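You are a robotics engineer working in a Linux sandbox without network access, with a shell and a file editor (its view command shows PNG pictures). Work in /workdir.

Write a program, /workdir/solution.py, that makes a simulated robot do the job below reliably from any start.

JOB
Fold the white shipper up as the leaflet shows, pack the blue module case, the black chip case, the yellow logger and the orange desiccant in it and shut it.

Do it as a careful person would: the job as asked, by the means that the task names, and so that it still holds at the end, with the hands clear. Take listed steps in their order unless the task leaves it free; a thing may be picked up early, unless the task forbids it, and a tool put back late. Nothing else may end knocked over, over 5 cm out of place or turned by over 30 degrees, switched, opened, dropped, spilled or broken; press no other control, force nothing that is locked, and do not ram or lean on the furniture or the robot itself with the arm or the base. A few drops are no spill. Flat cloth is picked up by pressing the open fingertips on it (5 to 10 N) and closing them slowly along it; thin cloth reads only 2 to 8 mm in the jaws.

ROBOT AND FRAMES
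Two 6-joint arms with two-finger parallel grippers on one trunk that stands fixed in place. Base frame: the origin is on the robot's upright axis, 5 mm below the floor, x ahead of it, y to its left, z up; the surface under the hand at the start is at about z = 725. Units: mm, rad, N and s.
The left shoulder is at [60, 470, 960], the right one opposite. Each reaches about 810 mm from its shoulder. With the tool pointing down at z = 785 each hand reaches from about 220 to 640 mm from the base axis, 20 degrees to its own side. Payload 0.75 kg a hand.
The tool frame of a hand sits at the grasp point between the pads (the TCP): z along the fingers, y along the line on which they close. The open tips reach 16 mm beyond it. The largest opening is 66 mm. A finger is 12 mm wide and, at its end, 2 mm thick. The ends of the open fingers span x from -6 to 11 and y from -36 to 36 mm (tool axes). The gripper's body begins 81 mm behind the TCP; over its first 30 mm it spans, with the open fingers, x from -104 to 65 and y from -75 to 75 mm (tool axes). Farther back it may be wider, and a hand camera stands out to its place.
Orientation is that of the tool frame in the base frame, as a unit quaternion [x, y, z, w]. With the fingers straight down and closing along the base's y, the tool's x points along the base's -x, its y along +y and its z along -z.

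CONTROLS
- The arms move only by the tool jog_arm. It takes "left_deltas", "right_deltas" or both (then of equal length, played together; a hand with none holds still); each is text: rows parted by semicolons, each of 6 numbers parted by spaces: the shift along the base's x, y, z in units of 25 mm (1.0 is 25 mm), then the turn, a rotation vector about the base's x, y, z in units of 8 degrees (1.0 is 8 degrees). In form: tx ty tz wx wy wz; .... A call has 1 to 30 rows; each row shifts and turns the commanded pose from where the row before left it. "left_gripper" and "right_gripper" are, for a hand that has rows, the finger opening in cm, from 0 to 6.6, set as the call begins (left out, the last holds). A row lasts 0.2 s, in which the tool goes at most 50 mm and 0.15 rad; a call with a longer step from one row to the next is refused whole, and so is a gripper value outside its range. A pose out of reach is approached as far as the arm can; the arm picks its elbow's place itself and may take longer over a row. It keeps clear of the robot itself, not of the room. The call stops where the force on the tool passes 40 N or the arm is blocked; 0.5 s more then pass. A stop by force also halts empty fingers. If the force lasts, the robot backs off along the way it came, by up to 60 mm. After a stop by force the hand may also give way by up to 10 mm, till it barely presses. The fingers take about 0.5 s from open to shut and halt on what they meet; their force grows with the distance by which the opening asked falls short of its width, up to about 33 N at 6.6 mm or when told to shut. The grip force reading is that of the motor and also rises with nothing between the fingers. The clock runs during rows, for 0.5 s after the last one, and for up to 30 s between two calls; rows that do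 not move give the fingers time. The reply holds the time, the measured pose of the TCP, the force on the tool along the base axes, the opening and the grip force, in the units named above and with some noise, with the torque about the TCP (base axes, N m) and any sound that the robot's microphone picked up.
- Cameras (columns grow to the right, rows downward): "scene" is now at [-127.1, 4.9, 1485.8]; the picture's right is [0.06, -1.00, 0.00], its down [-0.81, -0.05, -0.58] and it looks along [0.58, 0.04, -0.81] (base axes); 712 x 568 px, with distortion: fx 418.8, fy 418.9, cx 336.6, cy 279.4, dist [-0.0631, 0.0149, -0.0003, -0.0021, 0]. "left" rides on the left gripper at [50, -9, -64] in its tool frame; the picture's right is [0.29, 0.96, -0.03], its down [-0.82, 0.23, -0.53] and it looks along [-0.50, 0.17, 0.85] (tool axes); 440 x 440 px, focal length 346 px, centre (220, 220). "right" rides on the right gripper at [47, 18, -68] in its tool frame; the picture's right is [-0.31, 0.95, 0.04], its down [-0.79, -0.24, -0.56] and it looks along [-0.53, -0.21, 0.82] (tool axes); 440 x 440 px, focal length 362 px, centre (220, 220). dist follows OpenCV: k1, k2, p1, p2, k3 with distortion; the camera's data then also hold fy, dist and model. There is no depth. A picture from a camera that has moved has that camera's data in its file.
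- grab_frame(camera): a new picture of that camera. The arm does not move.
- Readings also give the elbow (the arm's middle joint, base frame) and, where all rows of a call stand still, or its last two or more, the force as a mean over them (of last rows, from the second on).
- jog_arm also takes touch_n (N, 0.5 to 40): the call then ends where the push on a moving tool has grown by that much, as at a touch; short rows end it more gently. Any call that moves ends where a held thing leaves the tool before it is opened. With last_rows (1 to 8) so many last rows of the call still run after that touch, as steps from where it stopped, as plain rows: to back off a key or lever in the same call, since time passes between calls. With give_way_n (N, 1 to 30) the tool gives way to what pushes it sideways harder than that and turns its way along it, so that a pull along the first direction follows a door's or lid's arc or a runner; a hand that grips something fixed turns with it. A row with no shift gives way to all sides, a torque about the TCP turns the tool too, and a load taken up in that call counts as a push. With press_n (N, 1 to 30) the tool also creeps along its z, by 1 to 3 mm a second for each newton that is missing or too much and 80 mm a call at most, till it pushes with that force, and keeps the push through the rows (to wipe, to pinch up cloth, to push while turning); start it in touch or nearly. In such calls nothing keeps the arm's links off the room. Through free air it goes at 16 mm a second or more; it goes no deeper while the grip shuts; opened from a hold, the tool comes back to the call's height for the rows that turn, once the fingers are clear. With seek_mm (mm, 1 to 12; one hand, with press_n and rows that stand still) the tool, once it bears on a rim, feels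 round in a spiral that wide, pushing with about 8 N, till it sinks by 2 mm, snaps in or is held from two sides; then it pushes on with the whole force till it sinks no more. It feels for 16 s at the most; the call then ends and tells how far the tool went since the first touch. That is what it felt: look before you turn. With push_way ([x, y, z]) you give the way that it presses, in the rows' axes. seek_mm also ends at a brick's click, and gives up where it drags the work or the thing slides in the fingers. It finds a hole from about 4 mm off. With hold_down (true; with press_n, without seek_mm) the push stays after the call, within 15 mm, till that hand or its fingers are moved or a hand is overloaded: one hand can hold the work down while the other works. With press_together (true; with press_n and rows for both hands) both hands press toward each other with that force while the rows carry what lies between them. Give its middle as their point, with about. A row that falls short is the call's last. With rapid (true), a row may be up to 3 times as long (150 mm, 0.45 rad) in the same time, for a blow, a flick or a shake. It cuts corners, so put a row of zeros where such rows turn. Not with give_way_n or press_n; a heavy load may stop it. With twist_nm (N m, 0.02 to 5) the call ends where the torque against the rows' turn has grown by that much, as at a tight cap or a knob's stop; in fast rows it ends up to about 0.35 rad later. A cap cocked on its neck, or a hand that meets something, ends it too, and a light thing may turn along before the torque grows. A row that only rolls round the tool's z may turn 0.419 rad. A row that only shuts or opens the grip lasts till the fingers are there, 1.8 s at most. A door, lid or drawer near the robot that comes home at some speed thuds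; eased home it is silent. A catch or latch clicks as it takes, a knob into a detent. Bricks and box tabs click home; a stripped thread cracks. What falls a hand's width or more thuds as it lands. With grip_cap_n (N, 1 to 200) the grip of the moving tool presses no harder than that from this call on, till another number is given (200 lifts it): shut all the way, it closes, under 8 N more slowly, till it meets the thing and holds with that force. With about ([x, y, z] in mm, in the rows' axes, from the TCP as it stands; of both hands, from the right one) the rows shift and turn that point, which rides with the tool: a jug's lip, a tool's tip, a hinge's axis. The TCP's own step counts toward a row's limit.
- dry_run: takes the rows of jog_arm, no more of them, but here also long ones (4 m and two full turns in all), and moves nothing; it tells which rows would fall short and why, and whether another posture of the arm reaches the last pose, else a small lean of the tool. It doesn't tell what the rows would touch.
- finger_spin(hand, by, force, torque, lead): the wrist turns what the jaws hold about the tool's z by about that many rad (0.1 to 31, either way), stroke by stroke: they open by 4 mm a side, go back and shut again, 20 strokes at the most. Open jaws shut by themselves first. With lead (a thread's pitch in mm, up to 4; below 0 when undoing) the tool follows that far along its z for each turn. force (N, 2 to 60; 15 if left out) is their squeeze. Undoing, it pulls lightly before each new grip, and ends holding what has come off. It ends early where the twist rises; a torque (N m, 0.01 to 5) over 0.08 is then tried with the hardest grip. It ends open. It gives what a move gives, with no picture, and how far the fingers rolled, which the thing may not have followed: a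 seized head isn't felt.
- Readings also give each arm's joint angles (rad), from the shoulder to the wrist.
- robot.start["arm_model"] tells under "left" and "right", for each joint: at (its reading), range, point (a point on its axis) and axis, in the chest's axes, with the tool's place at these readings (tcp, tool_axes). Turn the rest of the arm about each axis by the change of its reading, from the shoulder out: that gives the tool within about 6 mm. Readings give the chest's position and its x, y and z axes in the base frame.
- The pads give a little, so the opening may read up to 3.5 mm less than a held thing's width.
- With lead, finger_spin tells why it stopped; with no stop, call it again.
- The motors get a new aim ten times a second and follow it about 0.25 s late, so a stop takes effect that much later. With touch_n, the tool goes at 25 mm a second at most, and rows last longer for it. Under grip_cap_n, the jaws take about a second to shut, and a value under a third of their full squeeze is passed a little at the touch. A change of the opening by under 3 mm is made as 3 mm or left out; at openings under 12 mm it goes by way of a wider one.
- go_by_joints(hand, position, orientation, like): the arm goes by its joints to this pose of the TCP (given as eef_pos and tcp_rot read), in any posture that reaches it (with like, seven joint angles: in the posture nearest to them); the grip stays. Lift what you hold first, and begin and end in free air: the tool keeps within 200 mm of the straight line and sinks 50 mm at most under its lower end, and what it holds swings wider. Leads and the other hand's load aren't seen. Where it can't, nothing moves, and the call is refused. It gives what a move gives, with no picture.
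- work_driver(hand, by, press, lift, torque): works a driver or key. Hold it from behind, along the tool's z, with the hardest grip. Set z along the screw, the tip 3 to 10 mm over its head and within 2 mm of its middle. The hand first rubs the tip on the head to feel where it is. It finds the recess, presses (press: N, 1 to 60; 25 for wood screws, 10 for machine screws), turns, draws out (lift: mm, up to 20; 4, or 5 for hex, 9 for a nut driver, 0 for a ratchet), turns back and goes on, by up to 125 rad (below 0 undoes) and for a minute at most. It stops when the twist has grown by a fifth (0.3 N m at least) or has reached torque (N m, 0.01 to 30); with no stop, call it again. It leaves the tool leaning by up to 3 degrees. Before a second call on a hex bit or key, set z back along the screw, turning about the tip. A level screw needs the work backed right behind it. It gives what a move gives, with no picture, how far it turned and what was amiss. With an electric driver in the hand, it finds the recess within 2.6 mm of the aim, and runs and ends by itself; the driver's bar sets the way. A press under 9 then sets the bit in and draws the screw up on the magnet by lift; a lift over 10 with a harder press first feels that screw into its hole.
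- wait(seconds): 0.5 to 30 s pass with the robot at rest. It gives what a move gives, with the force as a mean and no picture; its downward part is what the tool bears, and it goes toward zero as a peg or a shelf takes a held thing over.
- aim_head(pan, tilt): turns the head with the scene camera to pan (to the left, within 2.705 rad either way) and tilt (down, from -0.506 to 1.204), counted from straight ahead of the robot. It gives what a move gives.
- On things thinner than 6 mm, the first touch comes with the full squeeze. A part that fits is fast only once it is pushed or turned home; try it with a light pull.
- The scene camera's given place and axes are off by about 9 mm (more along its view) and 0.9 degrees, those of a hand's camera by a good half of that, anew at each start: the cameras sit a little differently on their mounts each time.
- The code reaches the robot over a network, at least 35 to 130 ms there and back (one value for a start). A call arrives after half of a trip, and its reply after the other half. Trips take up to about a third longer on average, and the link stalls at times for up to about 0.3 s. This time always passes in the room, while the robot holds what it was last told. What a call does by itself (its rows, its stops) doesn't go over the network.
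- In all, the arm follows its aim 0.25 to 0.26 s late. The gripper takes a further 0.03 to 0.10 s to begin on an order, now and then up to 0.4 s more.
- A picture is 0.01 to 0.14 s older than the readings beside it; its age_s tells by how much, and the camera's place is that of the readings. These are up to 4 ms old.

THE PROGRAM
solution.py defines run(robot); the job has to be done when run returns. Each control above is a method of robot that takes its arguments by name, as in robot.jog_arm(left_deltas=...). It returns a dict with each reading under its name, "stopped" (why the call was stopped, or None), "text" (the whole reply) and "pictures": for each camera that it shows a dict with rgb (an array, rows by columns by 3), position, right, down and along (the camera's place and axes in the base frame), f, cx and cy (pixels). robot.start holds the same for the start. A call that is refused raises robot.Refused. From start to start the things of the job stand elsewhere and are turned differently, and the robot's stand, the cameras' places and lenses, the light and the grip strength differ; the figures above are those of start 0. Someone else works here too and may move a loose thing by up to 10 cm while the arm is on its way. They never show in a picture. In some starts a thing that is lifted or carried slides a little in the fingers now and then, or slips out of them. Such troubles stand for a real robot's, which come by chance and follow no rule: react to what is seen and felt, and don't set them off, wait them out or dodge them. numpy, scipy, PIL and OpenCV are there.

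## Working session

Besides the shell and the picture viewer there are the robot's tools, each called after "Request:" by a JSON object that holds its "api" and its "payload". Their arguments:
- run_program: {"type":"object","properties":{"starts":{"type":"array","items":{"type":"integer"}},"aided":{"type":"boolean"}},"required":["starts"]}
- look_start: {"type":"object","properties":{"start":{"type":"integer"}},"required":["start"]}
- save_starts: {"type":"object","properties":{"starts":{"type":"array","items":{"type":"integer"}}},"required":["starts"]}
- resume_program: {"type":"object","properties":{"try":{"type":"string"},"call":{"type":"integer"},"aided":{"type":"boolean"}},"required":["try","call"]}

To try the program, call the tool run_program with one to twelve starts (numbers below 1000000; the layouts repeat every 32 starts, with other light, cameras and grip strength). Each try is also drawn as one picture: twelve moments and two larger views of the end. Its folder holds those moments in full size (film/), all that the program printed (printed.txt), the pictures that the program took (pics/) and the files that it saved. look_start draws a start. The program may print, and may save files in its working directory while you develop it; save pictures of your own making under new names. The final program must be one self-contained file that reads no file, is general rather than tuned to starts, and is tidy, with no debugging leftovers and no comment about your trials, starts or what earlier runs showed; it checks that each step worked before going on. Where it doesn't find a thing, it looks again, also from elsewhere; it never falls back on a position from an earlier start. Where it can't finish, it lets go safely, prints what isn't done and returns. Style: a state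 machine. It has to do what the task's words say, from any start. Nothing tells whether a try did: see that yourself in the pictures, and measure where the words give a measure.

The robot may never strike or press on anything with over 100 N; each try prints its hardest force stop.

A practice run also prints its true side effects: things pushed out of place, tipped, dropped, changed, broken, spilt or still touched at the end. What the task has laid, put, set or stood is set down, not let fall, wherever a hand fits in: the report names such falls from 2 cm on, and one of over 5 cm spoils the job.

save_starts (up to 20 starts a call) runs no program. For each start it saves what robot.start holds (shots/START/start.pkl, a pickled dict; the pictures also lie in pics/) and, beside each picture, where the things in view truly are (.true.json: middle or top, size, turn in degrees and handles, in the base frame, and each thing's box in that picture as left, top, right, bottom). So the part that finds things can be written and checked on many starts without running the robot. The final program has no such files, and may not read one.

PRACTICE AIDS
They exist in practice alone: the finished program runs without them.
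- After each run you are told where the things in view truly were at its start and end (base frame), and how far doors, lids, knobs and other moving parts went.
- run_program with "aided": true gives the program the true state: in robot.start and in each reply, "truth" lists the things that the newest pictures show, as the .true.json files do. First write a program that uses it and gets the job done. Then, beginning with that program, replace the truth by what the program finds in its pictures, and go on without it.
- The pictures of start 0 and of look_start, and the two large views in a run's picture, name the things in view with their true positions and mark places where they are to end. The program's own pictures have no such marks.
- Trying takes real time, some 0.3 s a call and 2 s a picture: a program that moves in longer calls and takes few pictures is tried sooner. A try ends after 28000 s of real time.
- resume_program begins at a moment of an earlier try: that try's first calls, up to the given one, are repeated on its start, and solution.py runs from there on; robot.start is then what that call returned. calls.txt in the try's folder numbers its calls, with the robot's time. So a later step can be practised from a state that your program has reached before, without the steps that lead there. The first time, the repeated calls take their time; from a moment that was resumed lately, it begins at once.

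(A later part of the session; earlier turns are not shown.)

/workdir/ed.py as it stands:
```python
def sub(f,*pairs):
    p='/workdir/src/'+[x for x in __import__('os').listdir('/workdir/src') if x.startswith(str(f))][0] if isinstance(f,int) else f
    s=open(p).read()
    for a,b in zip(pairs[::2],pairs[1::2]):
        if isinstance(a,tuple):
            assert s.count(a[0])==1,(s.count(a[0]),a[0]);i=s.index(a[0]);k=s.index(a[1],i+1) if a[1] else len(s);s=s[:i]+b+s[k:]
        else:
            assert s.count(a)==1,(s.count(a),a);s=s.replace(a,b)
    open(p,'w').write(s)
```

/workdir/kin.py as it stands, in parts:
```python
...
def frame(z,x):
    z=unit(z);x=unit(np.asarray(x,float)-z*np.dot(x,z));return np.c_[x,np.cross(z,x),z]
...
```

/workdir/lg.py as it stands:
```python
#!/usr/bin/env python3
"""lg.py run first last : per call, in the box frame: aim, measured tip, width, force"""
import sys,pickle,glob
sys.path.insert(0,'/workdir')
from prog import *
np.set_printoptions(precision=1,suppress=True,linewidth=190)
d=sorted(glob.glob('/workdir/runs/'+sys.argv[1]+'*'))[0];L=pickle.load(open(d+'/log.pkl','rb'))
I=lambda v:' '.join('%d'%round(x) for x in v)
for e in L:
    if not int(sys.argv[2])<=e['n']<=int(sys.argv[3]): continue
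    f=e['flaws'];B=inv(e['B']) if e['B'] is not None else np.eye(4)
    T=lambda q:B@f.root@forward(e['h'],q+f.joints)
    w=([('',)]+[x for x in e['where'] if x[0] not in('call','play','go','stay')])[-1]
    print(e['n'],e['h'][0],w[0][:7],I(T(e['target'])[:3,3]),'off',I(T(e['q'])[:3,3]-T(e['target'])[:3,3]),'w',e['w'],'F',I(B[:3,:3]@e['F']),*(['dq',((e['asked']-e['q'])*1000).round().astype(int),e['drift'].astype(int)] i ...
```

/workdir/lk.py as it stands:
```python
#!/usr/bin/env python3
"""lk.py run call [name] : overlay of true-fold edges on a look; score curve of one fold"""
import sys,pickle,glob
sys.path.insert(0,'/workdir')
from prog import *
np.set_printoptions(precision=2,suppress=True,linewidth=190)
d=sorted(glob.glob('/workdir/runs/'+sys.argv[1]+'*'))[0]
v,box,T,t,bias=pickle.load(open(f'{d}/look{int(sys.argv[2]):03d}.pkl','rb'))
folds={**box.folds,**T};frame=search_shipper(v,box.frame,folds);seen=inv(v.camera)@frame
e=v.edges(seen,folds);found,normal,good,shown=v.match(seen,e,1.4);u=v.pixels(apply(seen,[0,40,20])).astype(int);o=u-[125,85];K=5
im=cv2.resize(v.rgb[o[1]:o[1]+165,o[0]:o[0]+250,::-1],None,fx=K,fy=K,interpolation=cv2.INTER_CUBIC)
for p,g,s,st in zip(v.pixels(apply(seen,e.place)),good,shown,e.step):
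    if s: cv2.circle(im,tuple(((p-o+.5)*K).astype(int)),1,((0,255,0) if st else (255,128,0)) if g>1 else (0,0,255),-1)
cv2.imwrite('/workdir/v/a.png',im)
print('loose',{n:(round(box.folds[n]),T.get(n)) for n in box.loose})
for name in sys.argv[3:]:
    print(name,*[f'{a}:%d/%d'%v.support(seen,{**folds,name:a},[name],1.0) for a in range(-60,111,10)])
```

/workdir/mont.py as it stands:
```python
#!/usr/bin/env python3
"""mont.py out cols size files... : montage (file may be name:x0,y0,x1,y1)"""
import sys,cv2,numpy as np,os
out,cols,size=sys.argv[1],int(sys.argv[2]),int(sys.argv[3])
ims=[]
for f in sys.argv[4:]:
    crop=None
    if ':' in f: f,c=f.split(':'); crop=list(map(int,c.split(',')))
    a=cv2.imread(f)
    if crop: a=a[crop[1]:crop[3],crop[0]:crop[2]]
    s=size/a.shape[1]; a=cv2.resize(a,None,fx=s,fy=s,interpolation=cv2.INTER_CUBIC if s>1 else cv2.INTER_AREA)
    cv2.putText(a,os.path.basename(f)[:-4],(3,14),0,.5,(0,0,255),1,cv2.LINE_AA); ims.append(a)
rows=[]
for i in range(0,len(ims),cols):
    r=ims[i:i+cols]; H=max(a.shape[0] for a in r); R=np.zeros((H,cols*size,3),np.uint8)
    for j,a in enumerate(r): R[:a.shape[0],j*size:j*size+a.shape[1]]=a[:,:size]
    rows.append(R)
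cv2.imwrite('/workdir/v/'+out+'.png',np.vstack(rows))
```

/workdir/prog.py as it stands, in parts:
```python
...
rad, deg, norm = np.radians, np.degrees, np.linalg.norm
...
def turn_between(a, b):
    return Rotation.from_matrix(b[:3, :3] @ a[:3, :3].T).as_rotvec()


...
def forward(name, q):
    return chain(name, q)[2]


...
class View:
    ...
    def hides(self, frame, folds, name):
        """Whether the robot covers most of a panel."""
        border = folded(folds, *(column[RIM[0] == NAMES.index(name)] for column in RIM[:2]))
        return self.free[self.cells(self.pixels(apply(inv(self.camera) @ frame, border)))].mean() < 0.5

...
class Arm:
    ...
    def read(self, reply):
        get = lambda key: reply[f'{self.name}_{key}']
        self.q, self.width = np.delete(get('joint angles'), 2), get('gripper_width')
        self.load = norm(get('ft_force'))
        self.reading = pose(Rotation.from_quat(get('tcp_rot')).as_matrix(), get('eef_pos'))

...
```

```bash
cd /workdir && for s in 33 36 38 42 49; do echo -n "$s: "; sed -n '/ wings/,/ back_wall/p' runs/116_start$s/out.txt | grep look | head -8 | sed 's/  look//; s/ wt=[0-9/]*//; s/ iw=[0-9/]*//' | cut -c1-70 | tr '\n' '|' ; echo; done; n=$(grep -m1 " f=" runs/116_start49/out.txt | awk '{print $2}'); ./lg.py 116_start49 $((n-9)) $((n-5)) | cut -c1-80;echo; n=430;  ./lg.py 116_start61 $((n-9)) $((n-5)) | cut -c1-80; ./lk.py 116_start49 359 flap 'near wing'
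```

```text
33:  287 fw=25/24 nw=8/8| 303 fw=28/30 nw=13/14| 319 fw=31/34 nw=19/19| 335 f=15/13| 365 f=18/13 fw=90/92 nw=93/88| 373 f=18/13| 381 f=18/13| 411 ns=94/89|
36:  349 fw=7/7 nw=15/16| 365 fw=17/19 nw=22/23| 381 f=27/31| 413 f=60/62 fw=88/87 nw=89/87| 423 f=64/66|
38:  348 fw=4 nw=7| 360 ns=94/89| 376 fw=13/13 nw=64/64| 392 fw=25/25 nw=68/67| 408 f=32/39| 440 f=63/66 fw=85/86 nw=90/86| 445 fw=86| 469 ns=94/89|
42:  303 fw=14/12 nw=7/6| 319 fw=27/25 nw=18/19| 335 f=34/36| 367 f=54/58 fw=56/26 nw=58/58| 393 f=58/60 fw=53/26 nw=86/81| 410 f=76/78 fw=99/100|
49:  281 fw=11/11 nw=8/8| 297 fw=23/24 nw=12/12| 313 fw=27/31 nw=18/20| 329 f=15/14| 359 0.61 [ 5.  -5.3] f=19/14 fw=90/88 nw=63/87| 374 0.61 [ 5.5 -7.2] f=93/14 fw=90/88 nw=62/87| 383 0.69 [ 3.8 -8.8] f=93/14 fw=90/88 nw=63/87| 384 0.66 [ 4.9 -8.4] f=93/14 fw=88/88 nw=63/87|
320 l squeezi 4 313 3 off 1 -2 0 w 65.8 F -4 3 8
321 l squeezi 4 306 3 off -1 -2 0 w 66.0 F -1 12 5
321 r squeezi 4 -55 3 off -2 -2 0 w 66.0 F -9 -22 7
322 l lift 4 306 5 off 2 -2 2 w 66.0 F -6 15 3
322 r lift 4 -55 3 off -2 -1 1 w 66.0 F -7 -18 9
323 l lift 4 302 13 off 3 0 1 w 66.0 F -5 16 4
323 r lift 4 -55 3 off -2 -1 1 w 66.0 F -6 -19 9
324 l lift 4 294 22 off 3 6 0 w 66.0 F 0 13 -3
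324 r lift 4 -55 3 off -2 -1 1 w 66.0 F -2 -10 6

421 l squeezi 4 313 3 off -1 0 1 w 65.9 F 0 1 15
422 l squeezi 4 306 4 off 0 6 -1 w 66.1 F -6 20 7
422 r squeezi 4 -55 3 off -6 7 1 w 66.0 F -7 -17 6
423 l lift 4 306 6 off 4 5 1 w 66.1 F -5 19 2
423 r lift 4 -55 3 off -6 7 1 w 66.0 F -7 -17 7
424 l lift 4 302 13 off 5 6 0 w 66.1 F -5 20 4
424 r lift 4 -55 3 off -6 7 1 w 66.0 F -7 -17 6
425 l lift 4 294 23 off 3 -3 6 w 66.0 F 2 9 3
425 r lift 4 -55 3 off -6 6 0 w 66.0 F -8 -13 6
loose {'far wing': (87, 88.5), 'near wing': (87, 87.3), 'flap': (65, 14.2)}
flap -60:1/39 -50:1/44 -40:1/45 -30:3/45 -20:4/45 -10:5/45 0:40/45 10:45/45 20:45/45 30:36/45 40:4/45 50:2/45 60:2/45 70:0/43 80:1/42 90:1/38 100:0/38 110:13/38
near wing -60:0/30 -50:0/30 -40:0/30 -30:0/30 -20:0/30 -10:0/30 0:0/30 10:0/30 20:0/30 30:0/30 40:1/30 50:1/30 60:2/30 70:5/23 80:3/23 90:23/23 100:3/23 110:1/23
```

View /workdir/v/a.png

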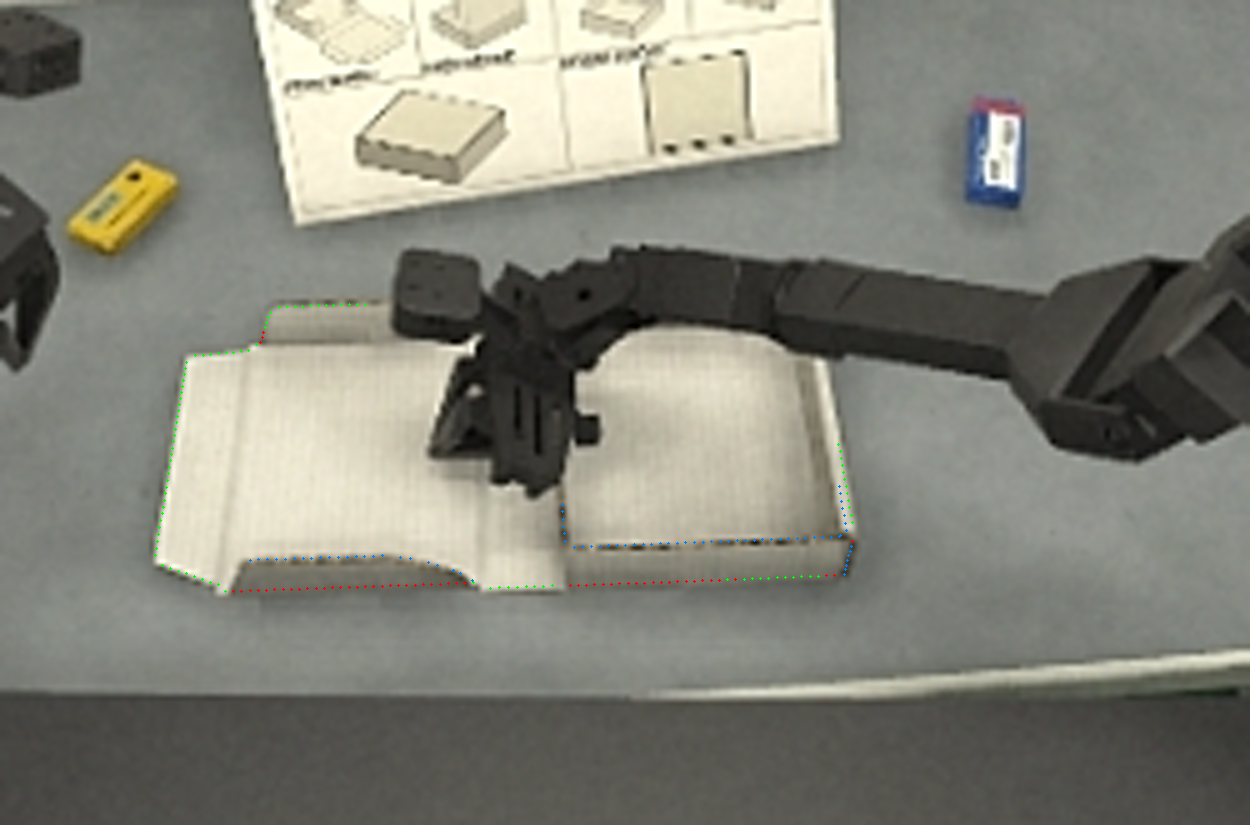

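```bash
cd /workdir && export OMP_NUM_THREADS=1 OPENBLAS_NUM_THREADS=1; cat ev.py | cut -c1-250; cat lg.py | cut -c1-250; for s in 32 33 36 38 42 49 50 61; do echo -n "$s: "; ./lg.py 116_start$s 60 620 | grep " squeezi" | awk '{c[$1]++; l[$1]=$2 $10} END{for(k in c) if(c[k]==1) print k, l[k]}' | sort -n | awk '{printf "%s ", $2}' | cut -c1-150; done
```

```text
#!/usr/bin/env python3
"""ev.py globs : re-run look() on saved looks; print those whose folds differ from the truth"""
import sys,pickle,glob,os,types
os.environ['OMP_NUM_THREADS']=os.environ['OPENBLAS_NUM_THREADS']='1'
sys.path.insert(0,'/workdir')
from prog import *
from multiprocessing import Pool
def one(f):
    v,box,T,t,bias=pickle.load(open(f,'rb'));loose=set(box.loose)
    P=float(os.environ.get('P',0));r=np.random.default_rng(len(f)+int(f[-7:-4])).uniform(-1,1,3);box.frame=box.frame@pose(rz(r[2]*min(P/140,.5)),[*r[:2]*P,0])
    if not loose and not P: return None
    j=Skills.__new__(Skills);j.box=box;j.rig=types.SimpleNamespace(scene=lambda:v);j.items={};j.packed=[]
    try: box.loose=box.loose if isinstance(box.loose,dict) else {n:(max(-60 if 'ear' in n else -2,box.folds[n]-(15 if 'side' in n and box.folds[n]>75 else 95)),box.folds[n]+15) for n in box.loose};j.look();s='%.2f'%np.divide(*v.support(inv(v.camera)@
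    except Setback as e: s=str(e)
    e=norm(box.frame[:2,3]-t['centre'][:2]-bias) if t else 0
    bad=[f"{''.join(w[0] for w in n.split())}={box.folds[n]:.0f}/{T[n]:.0f}" for n in NAMES if n in loose and n in T and abs(box.folds[n]-T[n])>5]
    return f"{f[14:]} {s} e={e:.1f} {' '.join(bad)}" if bad or e>3 or len(s)>4 else ''
with Pool(os.cpu_count()) as p: R=[r for r in p.map(one,sorted(sum((glob.glob(f'/workdir/runs/{g}*/look*.pkl') for g in sys.argv[1:]),[]))) if r is not None]
print(*filter(None,R),len(R),sep='\n')
#!/usr/bin/env python3
"""lg.py run first last : per call, in the box frame: aim, measured tip, width, force"""
import sys,pickle,glob
sys.path.insert(0,'/workdir')
from prog import *
np.set_printoptions(precision=1,suppress=True,linewidth=190)
d=sorted(glob.glob('/workdir/runs/'+sys.argv[1]+'*'))[0];L=pickle.load(open(d+'/log.pkl','rb'))
I=lambda v:' '.join('%d'%round(x) for x in v)
for e in L:
    if not int(sys.argv[2])<=e['n']<=int(sys.argv[3]): continue
    f=e['flaws'];B=inv(e['B']) if e['B'] is not None else np.eye(4)
    T=lambda q:B@f.root@forward(e['h'],q+f.joints)
    w=([('',)]+[x for x in e['where'] if x[0] not in('call','play','go','stay')])[-1]
    print(e['n'],e['h'][0],w[0][:7],I(T(e['target'])[:3,3]),'off',I(T(e['q'])[:3,3]-T(e['target'])[:3,3]),'w',e['w'],'F',I(B[:3,:3]@e['F']),*(['dq',((e['asked']-e['q'])*1000).round().astype(int),e['drift'].astype(int)] if len(sys.argv)>4 else []))
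32: r0 l0 r-1 l0 r-2 l-1 r0 l1 r-1 l0 r0 l1 
33: r0 l0 r0 l1 r1 l0 r0 l1 r0 l-1 r-1 l0 r0 l-1 r0 l0 
36: r0 l0 r0 l0 r-1 l-1 r0 l1 r0 l0 r0 l0 r0 l0 
38: r0 l0 r-1 l-2 r-1 l-3 r-1 l1 r-1 l1 r-1 l1 r-4 l0 r-4 l0 r0 l0 r-1 l1 
42: l0 r1 l0 r0 l-1 r1 l0 r1 l-1 r1 l-1 r0 l0 r0 l-1 r1 
49: r0 l0 r0 l0 r0 l0 r0 l0 r-1 l0 r0 l-1 r-1 l0 r1 l0 
50: r1 l1 r-1 l1 r1 l0 r1 l0 r1 l-1 r1 l-1 r0 l-1 r0 l-1 r-1 l0 r0 l-1 r1 l0 
61: r-1 l1 r0 l1 r-2 l0 r0 l0 r1 l-1 r-2 l0 r-2 l-1 r-1 l-1 r0 l1 
```

```bash
cd /workdir && export OMP_NUM_THREADS=1 OPENBLAS_NUM_THREADS=1; ./lg.py 116_start42 341 358 | cut -c1-70; echo; ./lg.py 116_start36 387 396 | cut -c1-70;echo; ./lg.py 116_start42 515 520 x| cut -c1-130; echo; ./lg.py 116_start36 529 536 x | cut -c1-130;  R=runs/116_start42; S=runs/116_start32; ./mont.py a 3 420 $R/p520xs.png:180,100,520,400 $R/p521xl.png $R/p522xr.png $S/p293xs.png:200,130,500,400 $S/p294xl.png $S/p295xr.png
```

```text
342 r travel 112 220 80 off 1 -2 0 w 65.7 F -4 2 1
343 r land 112 220 13 off 1 1 -1 w 65.7 F -7 3 3
344 r bend 39 220 25 off 0 -1 1 w 65.7 F 2 -1 3
346 r bend 76 220 35 off 0 0 -1 w 65.7 F -8 4 3
347 r rise 76 220 80 off 1 1 -1 w 65.7 F -1 0 -4
348 r travel -114 220 80 off 0 0 2 w 65.7 F 6 -4 -4
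349 r land -114 220 11 off -2 1 0 w 65.7 F -3 2 4
350 r bend -39 220 25 off -14 -6 1 w 65.9 F -8 4 7
351 r bend -39 220 25 off -13 -7 -1 w 65.9 F -10 4 7
352 r bend -27 226 26 off -18 -13 -2 w 65.9 F -12 2 6
353 r bend -21 232 27 off -16 -13 -2 w 65.9 F -11 -2 3
355 r bend -76 220 35 off -1 -1 -1 w 65.7 F 6 -2 -5
356 r rise -76 220 80 off -1 -3 0 w 65.7 F 0 0 -5
357 r travel 0 311 80 off 0 0 0 w 65.7 F -6 3 1
358 r land 0 311 14 off -1 1 -1 w 65.7 F 0 0 2

388 l travel 114 220 80 off 2 2 0 w 65.8 F -6 3 2
389 l land 114 220 11 off 1 2 0 w 65.8 F -6 2 3
390 l bend 39 220 25 off 12 4 8 w 66.0 F 5 1 7
391 l bend 39 220 25 off 9 4 6 w 66.0 F 5 0 6
392 l bend 30 216 20 off 10 6 5 w 66.0 F 4 1 6
394 l bend 76 220 35 off 0 2 0 w 65.8 F -6 3 2
395 l rise 76 220 80 off 3 1 1 w 65.8 F 1 -1 -4
396 l travel -113 220 80 off -1 1 2 w 65.8 F 4 -4 -3

516 r travel 0 328 215 off -2 1 0 w 65.9 F 1 2 3 dq [  4   8 -12   7   6   1] [ 1  1  1  1 -1 -1]
517 r land 0 328 145 off -3 -1 -1 w 65.9 F 0 1 4 dq [  3   1 -13  -2   2  10] [ 1  1  1  1 -1 -1]
518 r raise_l 0 27 211 off -3 37 5 w 65.9 F -5 6 1 dq [ -6   7 -33  -4  17   2] [ 1  1 -1 -1 -1  1]
519 r raise_l 0 27 211 off 0 0 0 w 65.9 F -6 6 0 dq [  1  -1 -26  -7  10   6] [ 1  1 -1 -1 -1  1]
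520 r shut 0 -68 133 off 3 21 48 w 65.7 F 5 -5 2 dq [ 31 124 -99   5 -37  -6] [ 1  1 -1  1 -1  1]

529 l travel 0 330 211 off -1 1 1 w 65.8 F 2 1 2 dq [ 6  3 -3  9 -1 -4] [ 1  1  1  1 -1 -1]
530 l land 0 330 141 off -1 0 2 w 65.8 F 1 0 2 dq [ 3  3 -2 11 -5 -8] [ 1  1  1  1 -1 -1]
531 l raise_l 0 27 211 off -1 38 7 w 66.0 F -5 4 0 dq [  2   3 -25   0  -2  -1] [ 1  1 -1 -1 -1  1]
532 l raise_l 0 27 211 off 1 3 1 w 66.0 F -5 6 1 dq [  6   3 -29  -1   3   7] [ 1  1 -1 -1 -1  1]
533 l shut 0 -68 133 off 1 0 3 w 65.8 F -5 8 2 dq [  1  -3 -14  11  -9 -10] [ 1  1 -1 -1 -1  1]
534 l shut 0 62 58 off 0 11 12 w 66.0 F 6 -6 0 dq [ -4 -26  -5   1  -2   0] [-1  1  1  1 -1 -1]
535 l shut 0 62 58 off 2 4 1 w 65.7 F 0 2 5 dq [ 5  0 -6  7 -2  2] [-1  1  1  1 -1 -1]
536 r shut 0 -72 51 off 0 0 0 w 0.0 F 0 0 1 dq [  5  -8 -10   4  -2   1] [ 1  1 -1  1  1 -1]
```

View /workdir/v/a.png

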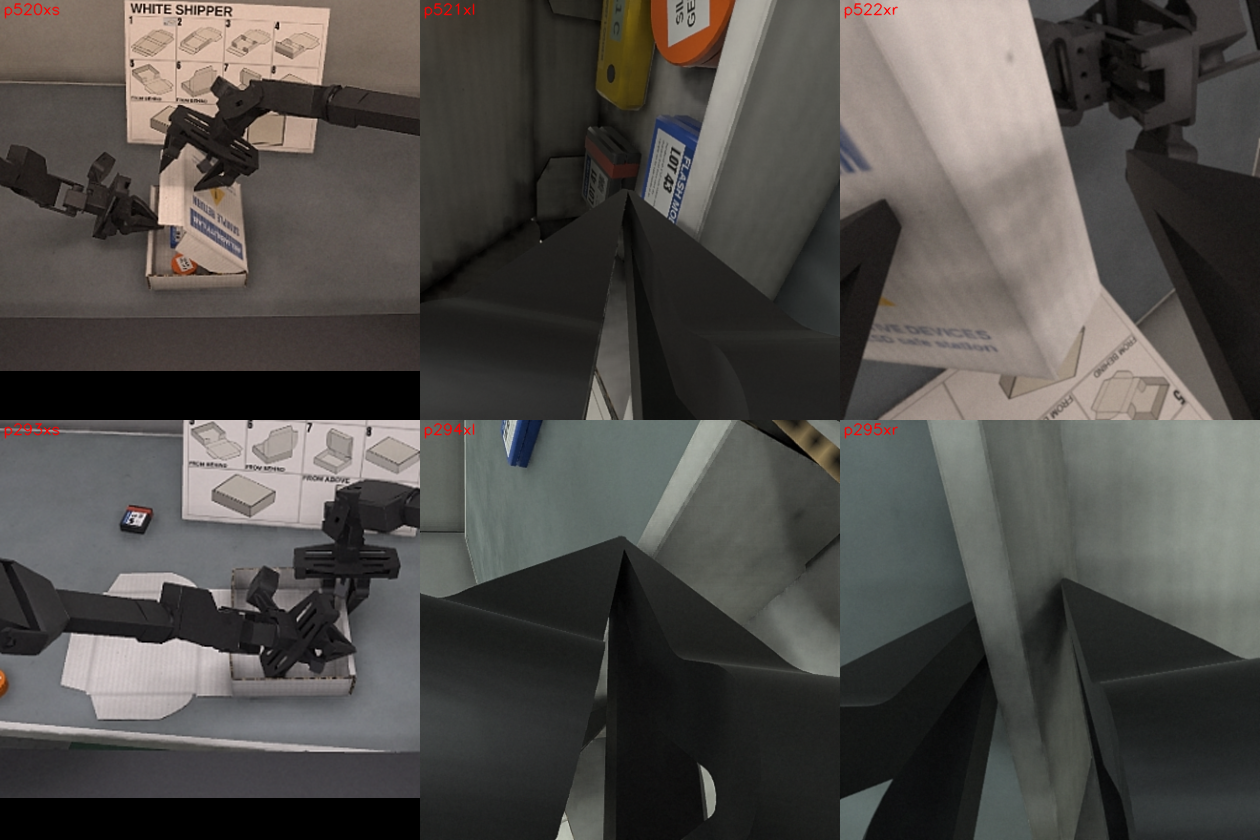

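```bash
cd /workdir && export OMP_NUM_THREADS=1 OPENBLAS_NUM_THREADS=1; for s in 32 33 36 38 42 49 50 61; do echo -n "$s: "; ./lg.py 116_start$s 76 620 | grep " squeezi" | awk '{c[$1]++; l[$1]=l[$1] " " $2 ($4>0?"+":"-") ":" $8 "," $9; x[$1]=$4} END{for(k in c) if(c[k]==2 && (x[k]>50||x[k]<-50)) print k, l[k]}' | sort -n | awk '{printf "%s %s | ", $2,$3}' | cut -c1-150; done; ./lg.py 116_start42 510 514 | cut -c1-70;  ./lg.py 116_start32 270 293 | cut -c1-70; sed -n '/^def calibrate/,/^def /p' src/3_vision.py; grep -n "def viewpoints" -A16 src/5_plan.py
```

```text
32: l-:1,1 r+:-1,-2 | l-:3,0 r+:0,-2 | 
33: l-:-1,-1 r+:-1,0 | l+:2,1 r-:4,0 | l+:0,1 r-:3,0 | l+:-2,-1 r-:3,-1 | 
36: l-:1,1 r+:-1,-1 | l-:0,0 r+:-2,-2 | l+:0,2 r-:3,-3 | l+:1,4 r-:3,-3 | 
38: l-:4,1 r+:1,-3 | l-:2,2 r+:-1,-1 | l+:3,5 r-:4,0 | l+:1,4 r-:4,-1 | l+:-1,0 r-:20,-5 | 
42: l+:-3,0 r-:-1,1 | l+:-1,-1 r-:1,3 | l-:2,0 r+:0,1 | l-:3,-1 r+:1,4 | 
49: l-:0,1 r+:-2,-1 | l-:3,3 r+:0,-2 | l+:0,3 r-:3,-1 | l+:2,3 r-:4,-3 | l+:1,1 r-:4,-3 | 
50: l-:-1,0 r+:-3,0 | l+:2,4 r-:4,-4 | l+:3,4 r-:5,2 | l+:0,4 r-:5,-3 | l+:1,2 r-:3,0 | l+:-3,1 r-:1,1 | l+:1,1 r-:6,-3 | 
61: l+:1,-1 r+:-1,-6 | l-:0,1 r+:-3,-1 | l+:0,1 r-:2,0 | l+:-1,2 r-:2,-1 | l+:-1,2 r-:4,-3 | 
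510 l land 0 -72 53 off 0 -2 -1 w 0.0 F -5 -3 5
511 l press 0 -72 53 off 0 -1 -1 w 0.0 F -2 -2 18
512 l press 0 -72 52 off 0 0 1 w 0.0 F -5 -4 23
513 l press 0 -72 52 off 0 0 1 w 0.0 F -3 -2 25
514 l press 0 -72 52 off 0 0 1 w 0.0 F -2 -3 29
270 r roll_ov 38 -166 72 off -2 -3 2 w 55.8 F 1 2 2
271 r roll_ov 38 -79 56 off 0 -5 4 w 55.2 F -10 -9 6
272 l rise 1 43 8 off 0 0 0 w 0.0 F 1 -2 -3
273 l rise 1 43 88 off 1 0 2 w 0.0 F 1 -2 -5
274 l press_r -56 -95 82 off -1 0 3 w 0.0 F -1 7 5
275 l land -56 -95 57 off 2 0 3 w 0.0 F -2 6 7
276 l press -56 -95 57 off 4 1 -1 w 0.0 F -3 3 13
277 l press -56 -95 56 off 3 1 -1 w 0.0 F -2 1 16
278 l press -56 -95 56 off 2 1 -1 w 0.0 F -2 1 16
279 l press -56 -95 56 off 3 2 -2 w 0.0 F -4 3 21
280 r roll_ov 38 -83 36 off -2 -2 0 w 56.0 F 1 1 8
281 r roll_ov 38 -79 28 off -2 2 2 w 39.5 F -6 -4 7
282 r roll_ov 38 -81 22 off -5 5 2 w 26.2 F 4 5 8
283 r roll_ov 38 -83 19 off -6 6 1 w 18.5 F 5 7 12
285 l roll_ov -56 -95 56 off 5 3 -4 w 0.0 F 2 -1 0
286 r roll_ov 38 -85 21 off -8 5 -1 w 17.0 F 9 9 -5
288 r roll_ov 38 -85 16 off -7 4 4 w 16.5 F -4 0 7
290 r roll_ov 38 -85 13 off -7 4 7 w 16.0 F -2 1 13
292 r roll_ov 38 -85 18 off -7 4 2 w 15.8 F 4 4 -4
def calibrate(scene, sights, mounts, fingers, frame):
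    """The arms' flaws, the scene camera's error and the blank's frame that best explain all the pictures.

    Also gives the number of pictures that agree with them.
    """
    each = np.r_[2, 2, 2, 0.007, 0.007, [0.05] * 6, MOUNT_SPREAD]
    spread = np.r_[each, each, HEAD_SPREAD, 30, 30, 10, 0.03]

    def errors(x):
        *arms, head, blank = np.split(x * spread, [17, 34, 40])
        flaws = {name: Flaws(shift(*shoulder(name)) @ nudge(np.r_[e[:5], 0]) @ shift(*-shoulder(name)),
                             e[5:11], nudge(e[11:])) for name, e in zip(SIDE, arms)}
        return flaws, nudge(head), frame @ pose(rz(blank[3]), blank[:3])

    def seen(x):
        flaws, head, blank = errors(x)
        seats = {name: mounts[name] @ flaws[name].seat for name in SIDE}
        cameras = [flaws[s.name].root @ forward(s.name, s.q + flaws[s.name].joints) @ seats[s.name] for s in sights]
        return [inv(camera) @ blank for camera in cameras + [scene.camera @ head]] + list(map(inv, seats.values()))

    def gaps(x):
        poses = seen(x)
        steps = [a @ inv(b) for a, b in zip(poses, alone)]
        return np.concatenate([np.r_[step[:3, 3] / 3, turn_between(np.eye(3), step) / 0.01] for step in steps]
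                              + [fingers[name](s) for name, s in zip(SIDE, poses[-2:])])

    views = [s.view for s in sights] + [scene]
    alone = [inv(s.camera) @ frame for s in sights] + [settle_scene(scene, frame)]
    x = least_squares(lambda x: np.r_[gaps(x), x], 0 * spread, loss='soft_l1', ftol=1e-3).x
    for reach in (8, 4, 2):
        misfits = [view.misfit(s, view.edges(s, {}), reach) for view, s in zip(views, seen(x))]
        misfits += [fingers[name] for name in SIDE]
        x = solve(lambda x: np.concatenate([f(s) for f, s in zip(misfits, seen(x))]), x, reach / 3)
    supports = [view.support(s, {}, reach=2.5) for view, s in zip(views, seen(x))]
    return *errors(x), sum(found > 0.6 * shown for found, shown in supports)


ITEMS = {'blue module case': (100, 38), 'black chip case': (58, 48),
         'yellow logger': (77, 41), 'orange desiccant': (48, 48)}
BLUE, BLACK, YELLOW, ORANGE = ITEMS
ITEM_HEIGHT = 17.5
Item = namedtuple('Item', 'name place yaw size')


def colour_masks(image, name, scale):
4:def viewpoints(arm, frame, count):
5-    """Poses from which a hand's camera sees the blank, with the wrist set as variously as may be."""
6-    chance, options = np.random.default_rng(0), []
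7-    for _ in range(1500):
8-        target = apply(frame, chance.uniform([-60, -100, 0], [60, 220, 0]))
9-        way = target - shoulder(arm.name)
10-        swing, lean, roll, distance = chance.uniform([-0.9, -0.3, -2.0, 230], [0.9, 0.8, 2.0, 360])
11-        axes = rz(np.arctan2(way[1], way[0]) + swing) @ ry(np.pi - lean) @ rz(roll)
12-        sight = axes @ arm.mount[:3, :3] @ unit(np.array([0, -0.2, 1]))
13-        tip = pose(axes, target - distance * sight - axes @ arm.mount[:3, 3])
14-        hand = apply(tip, np.vstack(HAND_PARTS))
15-        if (sight[2] < -0.6 and lowest(tip) > TABLE + 80 and 200 < hand[:, 0].min() and hand[:, 0].max() < 620
16-                and arm.ease(tip) == 1):
17-            options.append(arm.joints(tip))
18-    if len(options) < count:
19-        raise Setback('the hands cannot look at the blank')
20-    chosen = options[:1]
```

```bash
cd /workdir && export OMP_NUM_THREADS=1 OPENBLAS_NUM_THREADS=1; python3 - <<'E'
from ed import sub
sub('/workdir/ev.py',"    if not loose and not P: return None\n","",
"""    return f"{f[14:]} {s} e={e:.1f} {' '.join(bad)}" if bad or e>3 or len(s)>4 else ''""",
"""    y=(deg(np.arctan2(box.frame[1,0],box.frame[0,0]))-t['yaw']+90)%180-90 if t else 0
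    return f"{f[14:-4].replace('_start','/').replace('look','')} {s} e={e:.0f},{y:.0f} {' '.join(bad)}" if bad or e>3.5 or abs(y)>1.7 or len(s)>4 else ''""",
"abs(box.folds[n]-T[n])>5]","abs(box.folds[n]-T[n])>7 and not v.hides(box.frame,box.folds,n) and n not in ('wall top','inner wall')]","sep='\\n'","sep=' | '")
E
time ./ev.py 116; python3 -c "import os;print(os.cpu_count())"
```

```text
116/32/156 0.95 e=0,-0 nfe=77/85 | 116/33/138 0.98 e=2,0 nfe=-33/-40 | 116/33/160 0.95 e=1,0 ffe=96/86 | 116/38/507 0.80 e=2,1 l=14/-2 | 116/42/442 0.88 e=3,-1 l=5/-2 | 116/49/359 0.61 e=7,-4 nw=63/87 | 116/49/374 0.61 e=9,-4 f=93/14 nw=62/87 | 116/49/383 0.69 e=10,-5 nw=63/87 | 116/49/384 0.66 e=10,-4  | 116/49/401 0.77 e=11,-2  | 116/49/402 0.74 e=12,-2  | 116/49/404 0.74 e=12,-2  | 116/49/406 0.61 e=50,1  | 116/49/423 the shipper does not look as it should e=50,1  | 116/49/440 the shipper does not look as it should e=50,1  | 467
2
real	1m8.702s
user	2m6.426s
sys	0m3.613s
```

```bash
cd /workdir && export OMP_NUM_THREADS=1 OPENBLAS_NUM_THREADS=1; python3 - <<'E'
import pickle,glob
from prog import *
for n in (335,341,367,393,410):
    v,box,T,t,bias=pickle.load(open(f'runs/116_start42/look{n}.pkl','rb'));print(n,t['centre'],t['yaw'],end=' | ')
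np.set_printoptions(precision=1,suppress=True,linewidth=170)
print()
for s in (36,42):
    j,_=pickle.load(open(sorted(glob.glob(f'runs/116_start{s}/[0-9]*.pkl'))[2],'rb'))
    for a in j.rig.arms.values(): print(s,a.name,deg(a.flaws.joints),a.flaws.seat[:3,3],deg(turn_between(np.eye(4),a.flaws.seat)))
E
./lg.py 116_start42 368 408 | grep -E " r (land|bend) [0-9]" | grep " 2[0-9][0-9] [0-9]* off" | cut -c1-60; R=runs/116_start42; ls $R/film | tr '\n' ' '; grep -E "^ *(343|345|354) " $R/calls.txt | cut -c1-60;  ./mont.py a 3 420 $R/p341.png $R/p367.png $R/p393.png
```

```text
335 [419.0, 52.0, 716.0] 179.0 | 341 [419.0, 53.0, 716.0] 179.0 | 367 [414.0, 61.0, 716.0] -173.0 | 393 [415.0, 58.0, 716.0] -176.0 | 410 [417.0, 55.0, 716.0] -179.0 | 
36 left [ 0.5  0.1 -0.1 -1.7  0.2 -1.8] [ 4.5  2.5 -2.4] [ 0.1  0.1 -0.7]
36 right [ 0.3  0.3  0.  -1.2  0.1  4.2] [ 4.1  3.4 -3.5] [-0.3  0.4  0.1]
42 left [-0.   0.2 -0.2  0.8 -1.   1.5] [ 0.9 -0.8 -4.1] [ 0.1  0.7 -0.3]
42 right [-0.2 -0.3 -0.1 -0.7  0.5  2. ] [ 0.6 -3.6  3.7] [-0.3 -0.2  0.1]
369 r land 111 220 14 off 2 -1 1 w 65.7 F -6 2 4
370 r bend 35 220 19 off 1 -2 3 w 65.7 F 1 0 3
371 r bend 35 220 19 off 0 -2 1 w 65.7 F 2 0 3
373 r bend 72 220 37 off -1 0 0 w 65.7 F -9 2 3
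385 r bend 0 251 33 off 1 7 0 w 65.9 F -8 8 2
390 r bend 0 284 31 off 0 -1 2 w 65.7 F 8 -3 -4
395 r land 111 220 14 off -1 0 0 w 65.7 F -8 4 3
396 r bend 33 220 13 off 14 5 16 w 65.9 F 6 0 8
397 r bend 33 220 13 off 10 3 9 w 65.9 F 4 1 10
398 r bend 24 217 5 off 13 6 7 w 65.9 F 8 0 5
400 r bend 68 220 37 off -1 -1 0 w 65.7 F -8 2 2
404 r bend 0 245 30 off 1 6 1 w 65.9 F -7 7 5
407 r bend 0 281 33 off -1 1 -1 w 65.7 F 7 -4 -4
00_0s.png 01_247s.png 02_541s.png 03_860s.png 04_1154s.png 05_1260s.png 06_1382s.png 07_1455s.png 08_1497s.png 09_1528s.png 10_1571s.png 11_1582s.png 343 915.9 s jog_arm
345 933.0 s wait
354 963.7 s wait
```

View /workdir/v/a.png

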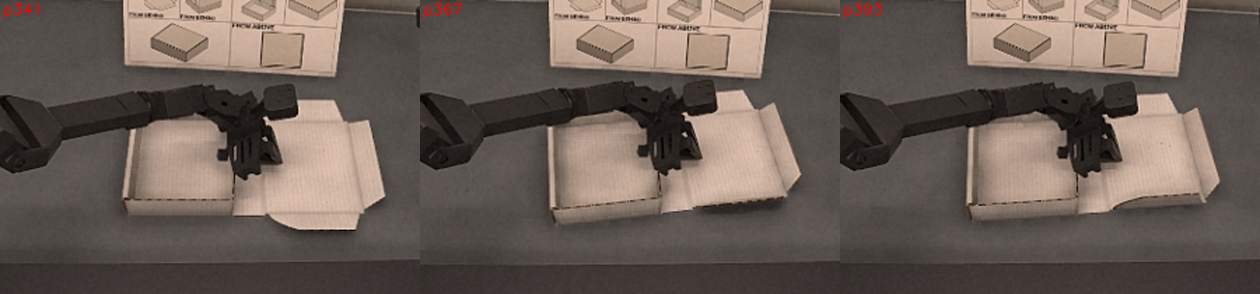

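```bash
cd /workdir && export OMP_NUM_THREADS=1 OPENBLAS_NUM_THREADS=1; ./lg.py 116_start32 329 342 x | cut -c1-100; echo;  ./lg.py 115_start17 304 316 | cut -c1-70; echo; ./lg.py 116_start38 323 326 x | cut -c1-100; S=runs/116_start32; ./mont.py a 3 420  $S/p342xs.png:230,130,500,400 $S/p343xl.png $S/p344xr.png
```

```text
329 r travel 38 -132 119 off 0 1 1 w 42.0 F -6 -4 1 dq [ -6  -7 -11   8  -7   3] [-1  1 -1  1 -1  1]
330 r roll_ov 38 -132 45 off 0 0 0 w 42.0 F 1 0 3 dq [-3 -5 -1  6 -3 -1] [-1  1  1  1 -1 -1]
331 r roll_ov 38 -67 47 off 3 -3 2 w 42.5 F -9 -8 3 dq [ 10  -3 -19   1   4  -4] [ 1  1 -1 -1  1  1]
332 l rise 0 41 9 off 1 0 1 w 0.0 F 4 -4 -3 dq [  0 -23  -4   9  -2  -8] [0 0 0 0 0 0]
333 l rise 0 41 89 off 2 0 1 w 0.0 F 0 -1 -4 dq [  0 -37 -14   4   9  -1] [ 0 -1 -1 -1  1  1]
334 l press_r -56 -95 82 off 0 -1 1 w 0.0 F -2 6 4 dq [  3  -8 -16 -15  -6  18] [ 1  1 -1 -1 -1  1]
335 l land -56 -95 57 off 0 -2 4 w 0.0 F -2 5 6 dq [  2  -3 -13  20   7 -22] [ 1  1 -1  1  1 -1]
336 l press -56 -95 57 off 0 -1 -2 w 0.0 F -4 6 15 dq [-13  14   4 -19  -6  20] [ 1  1 -1  1  1 -1]
337 l press -56 -95 55 off -1 -1 -1 w 0.0 F -4 5 18 dq [-14  19   9   5 -13 -11] [ 1  1 -1  1  1 -1]
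338 l press -56 -95 55 off 0 -2 0 w 0.0 F -4 3 19 dq [-18  27  15  -3 -16   0] [ 1  1 -1  1  1 -1]
339 l press -56 -95 55 off 0 -1 -1 w 0.0 F -5 4 22 dq [-20  34  20  28 -20 -33] [ 1  1 -1  1  1 -1]
340 r roll_ov 38 -76 36 off 3 5 13 w 42.0 F -4 -2 20 dq [ -9  24  13  -3 -10  -8] [-1  1  1 -1 -1 -1
341 r roll_ov 38 -79 28 off 3 7 21 w 39.0 F -2 0 34 dq [-12  36  20  -1 -25 -14] [-1  1  1 -1 -1 -1]
342 r roll_ov 38 -81 22 off 3 7 25 w 32.8 F 1 1 0 dq [ -8  43  22  -7 -38  -9] [-1  1  1 -1 -1 -1]

304 r roll_ov 38 -67 47 off 4 -3 2 w 42.2 F -9 -8 4
306 l rise -1 40 8 off 1 0 1 w 0.0 F 4 -4 -3
307 l rise -1 40 88 off -1 1 0 w 0.0 F 6 -6 -5
308 l press_r -56 -95 82 off -1 0 3 w 0.0 F -3 8 3
309 l land -56 -95 57 off 0 -1 3 w 0.0 F -2 6 5
310 l press -56 -95 57 off -1 0 -2 w 0.0 F -4 4 12
311 l press -56 -95 55 off -1 -2 -1 w 0.0 F -6 9 19
312 l press -56 -95 55 off -1 -1 -2 w 0.0 F -3 2 18
313 l press -56 -95 55 off -1 -1 -2 w 0.0 F -5 5 22
314 r roll_ov 38 -76 36 off 3 2 3 w 42.5 F 6 4 9
316 r roll_ov 38 -79 28 off 0 0 -2 w 38.8 F 5 3 4

323 l squeezi 115 192 9 off 1 1 0 w 65.0 F 0 1 12 dq [ -1   9   3 -11  -1  21] [-1  1  1  1 -1 -1]
324 l squeezi 108 192 9 off 3 5 0 w 66.0 F 17 -1 -2 dq [ 61 -10  17  -5  22  28] [-1 -1  1  1 -1 -1]
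324 r squeezi -108 217 5 off 4 0 1 w 66.0 F -18 -5 8 dq [-103   -6  -16  -14  -17   -1] [-1  1 -1 -1
325 l lift 107 192 12 off -1 4 -2 w 66.0 F 19 -2 -5 dq [ 68 -27  18   7   6   1] [ 1 -1  1  1 -1 -1]
325 r lift -107 217 8 off 1 2 4 w 66.0 F -19 -10 4 dq [-111  -10  -26   -1  -12  -10] [-1  1 -1 -1  
326 l lift 102 192 21 off 0 5 -4 w 65.8 F -2 0 0 dq [ 65 -20  17   2  13  -1] [ 1 -1  1  1 -1  1]
326 r lift -102 217 17 off -3 2 2 w 66.0 F -7 -6 2 dq [-111  -40  -21   -5  -18   -4] [-1 -1 -1 -1  
```

View /workdir/v/a.png

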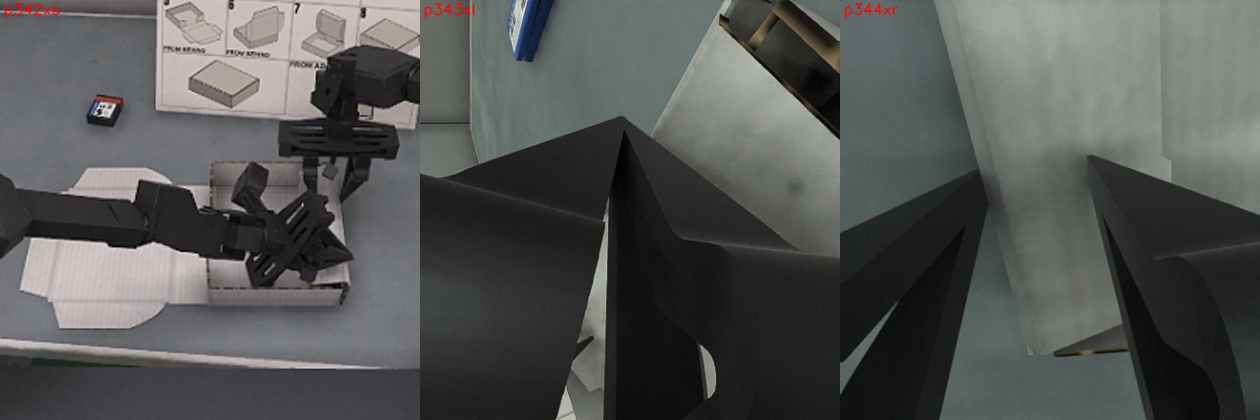

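```bash
cd /workdir && export OMP_NUM_THREADS=1 OPENBLAS_NUM_THREADS=1; python3 - <<'E'
import pickle,glob,re
from prog import *
R=[]
for d in sorted(glob.glob('runs/10[6-9]*')+glob.glob('runs/11*')):
    try: L=pickle.load(open(d+'/log.pkl','rb'))
    except: continue
    B={int(n):h for n,h in re.findall(r'!! (\d+) .*\((\w+) hand\): the arm was blocked',open(d+'/out.txt').read())}
    for e in L:
        if e['asked'] is None: continue
        x=norm((forward(e['h'],e['asked'])-forward(e['h'],e['q']))[:3,3]);dq=np.abs(e['asked']-e['q']).max()
        b=B.get(e['n'])==e['h']
        if b or (x>70 and np.any(e['push']) and e['where'][-2][0] in('lift','squeezing','slide')): R.append((round(x),round(dq*1000),'B'*b))
print(*[f'{a}/{b}{c}' for a,b,c in sorted(R)[-45:]])
E
sed -n '/^def easiest/,/^def /p' src/5_plan.py | head -14
```

```text
58/86B 85/134B 87/160B 91/111B 92/166B 94/131B 94/142B 95/132B 96/133B 97/135B 98/134B
def easiest(options, least=-0.3):
    """Of (ease, choice) pairs in order of preference, the first choice that is about as easy as any."""
    options = list(options)
    most = max(ease for ease, _ in options)
    if most < least:
        raise Setback('no hand reaches it')
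    return next(choice for ease, choice in options if ease >= min(most - 0.05, 0.6))


def item_pose(place, yaw):
```

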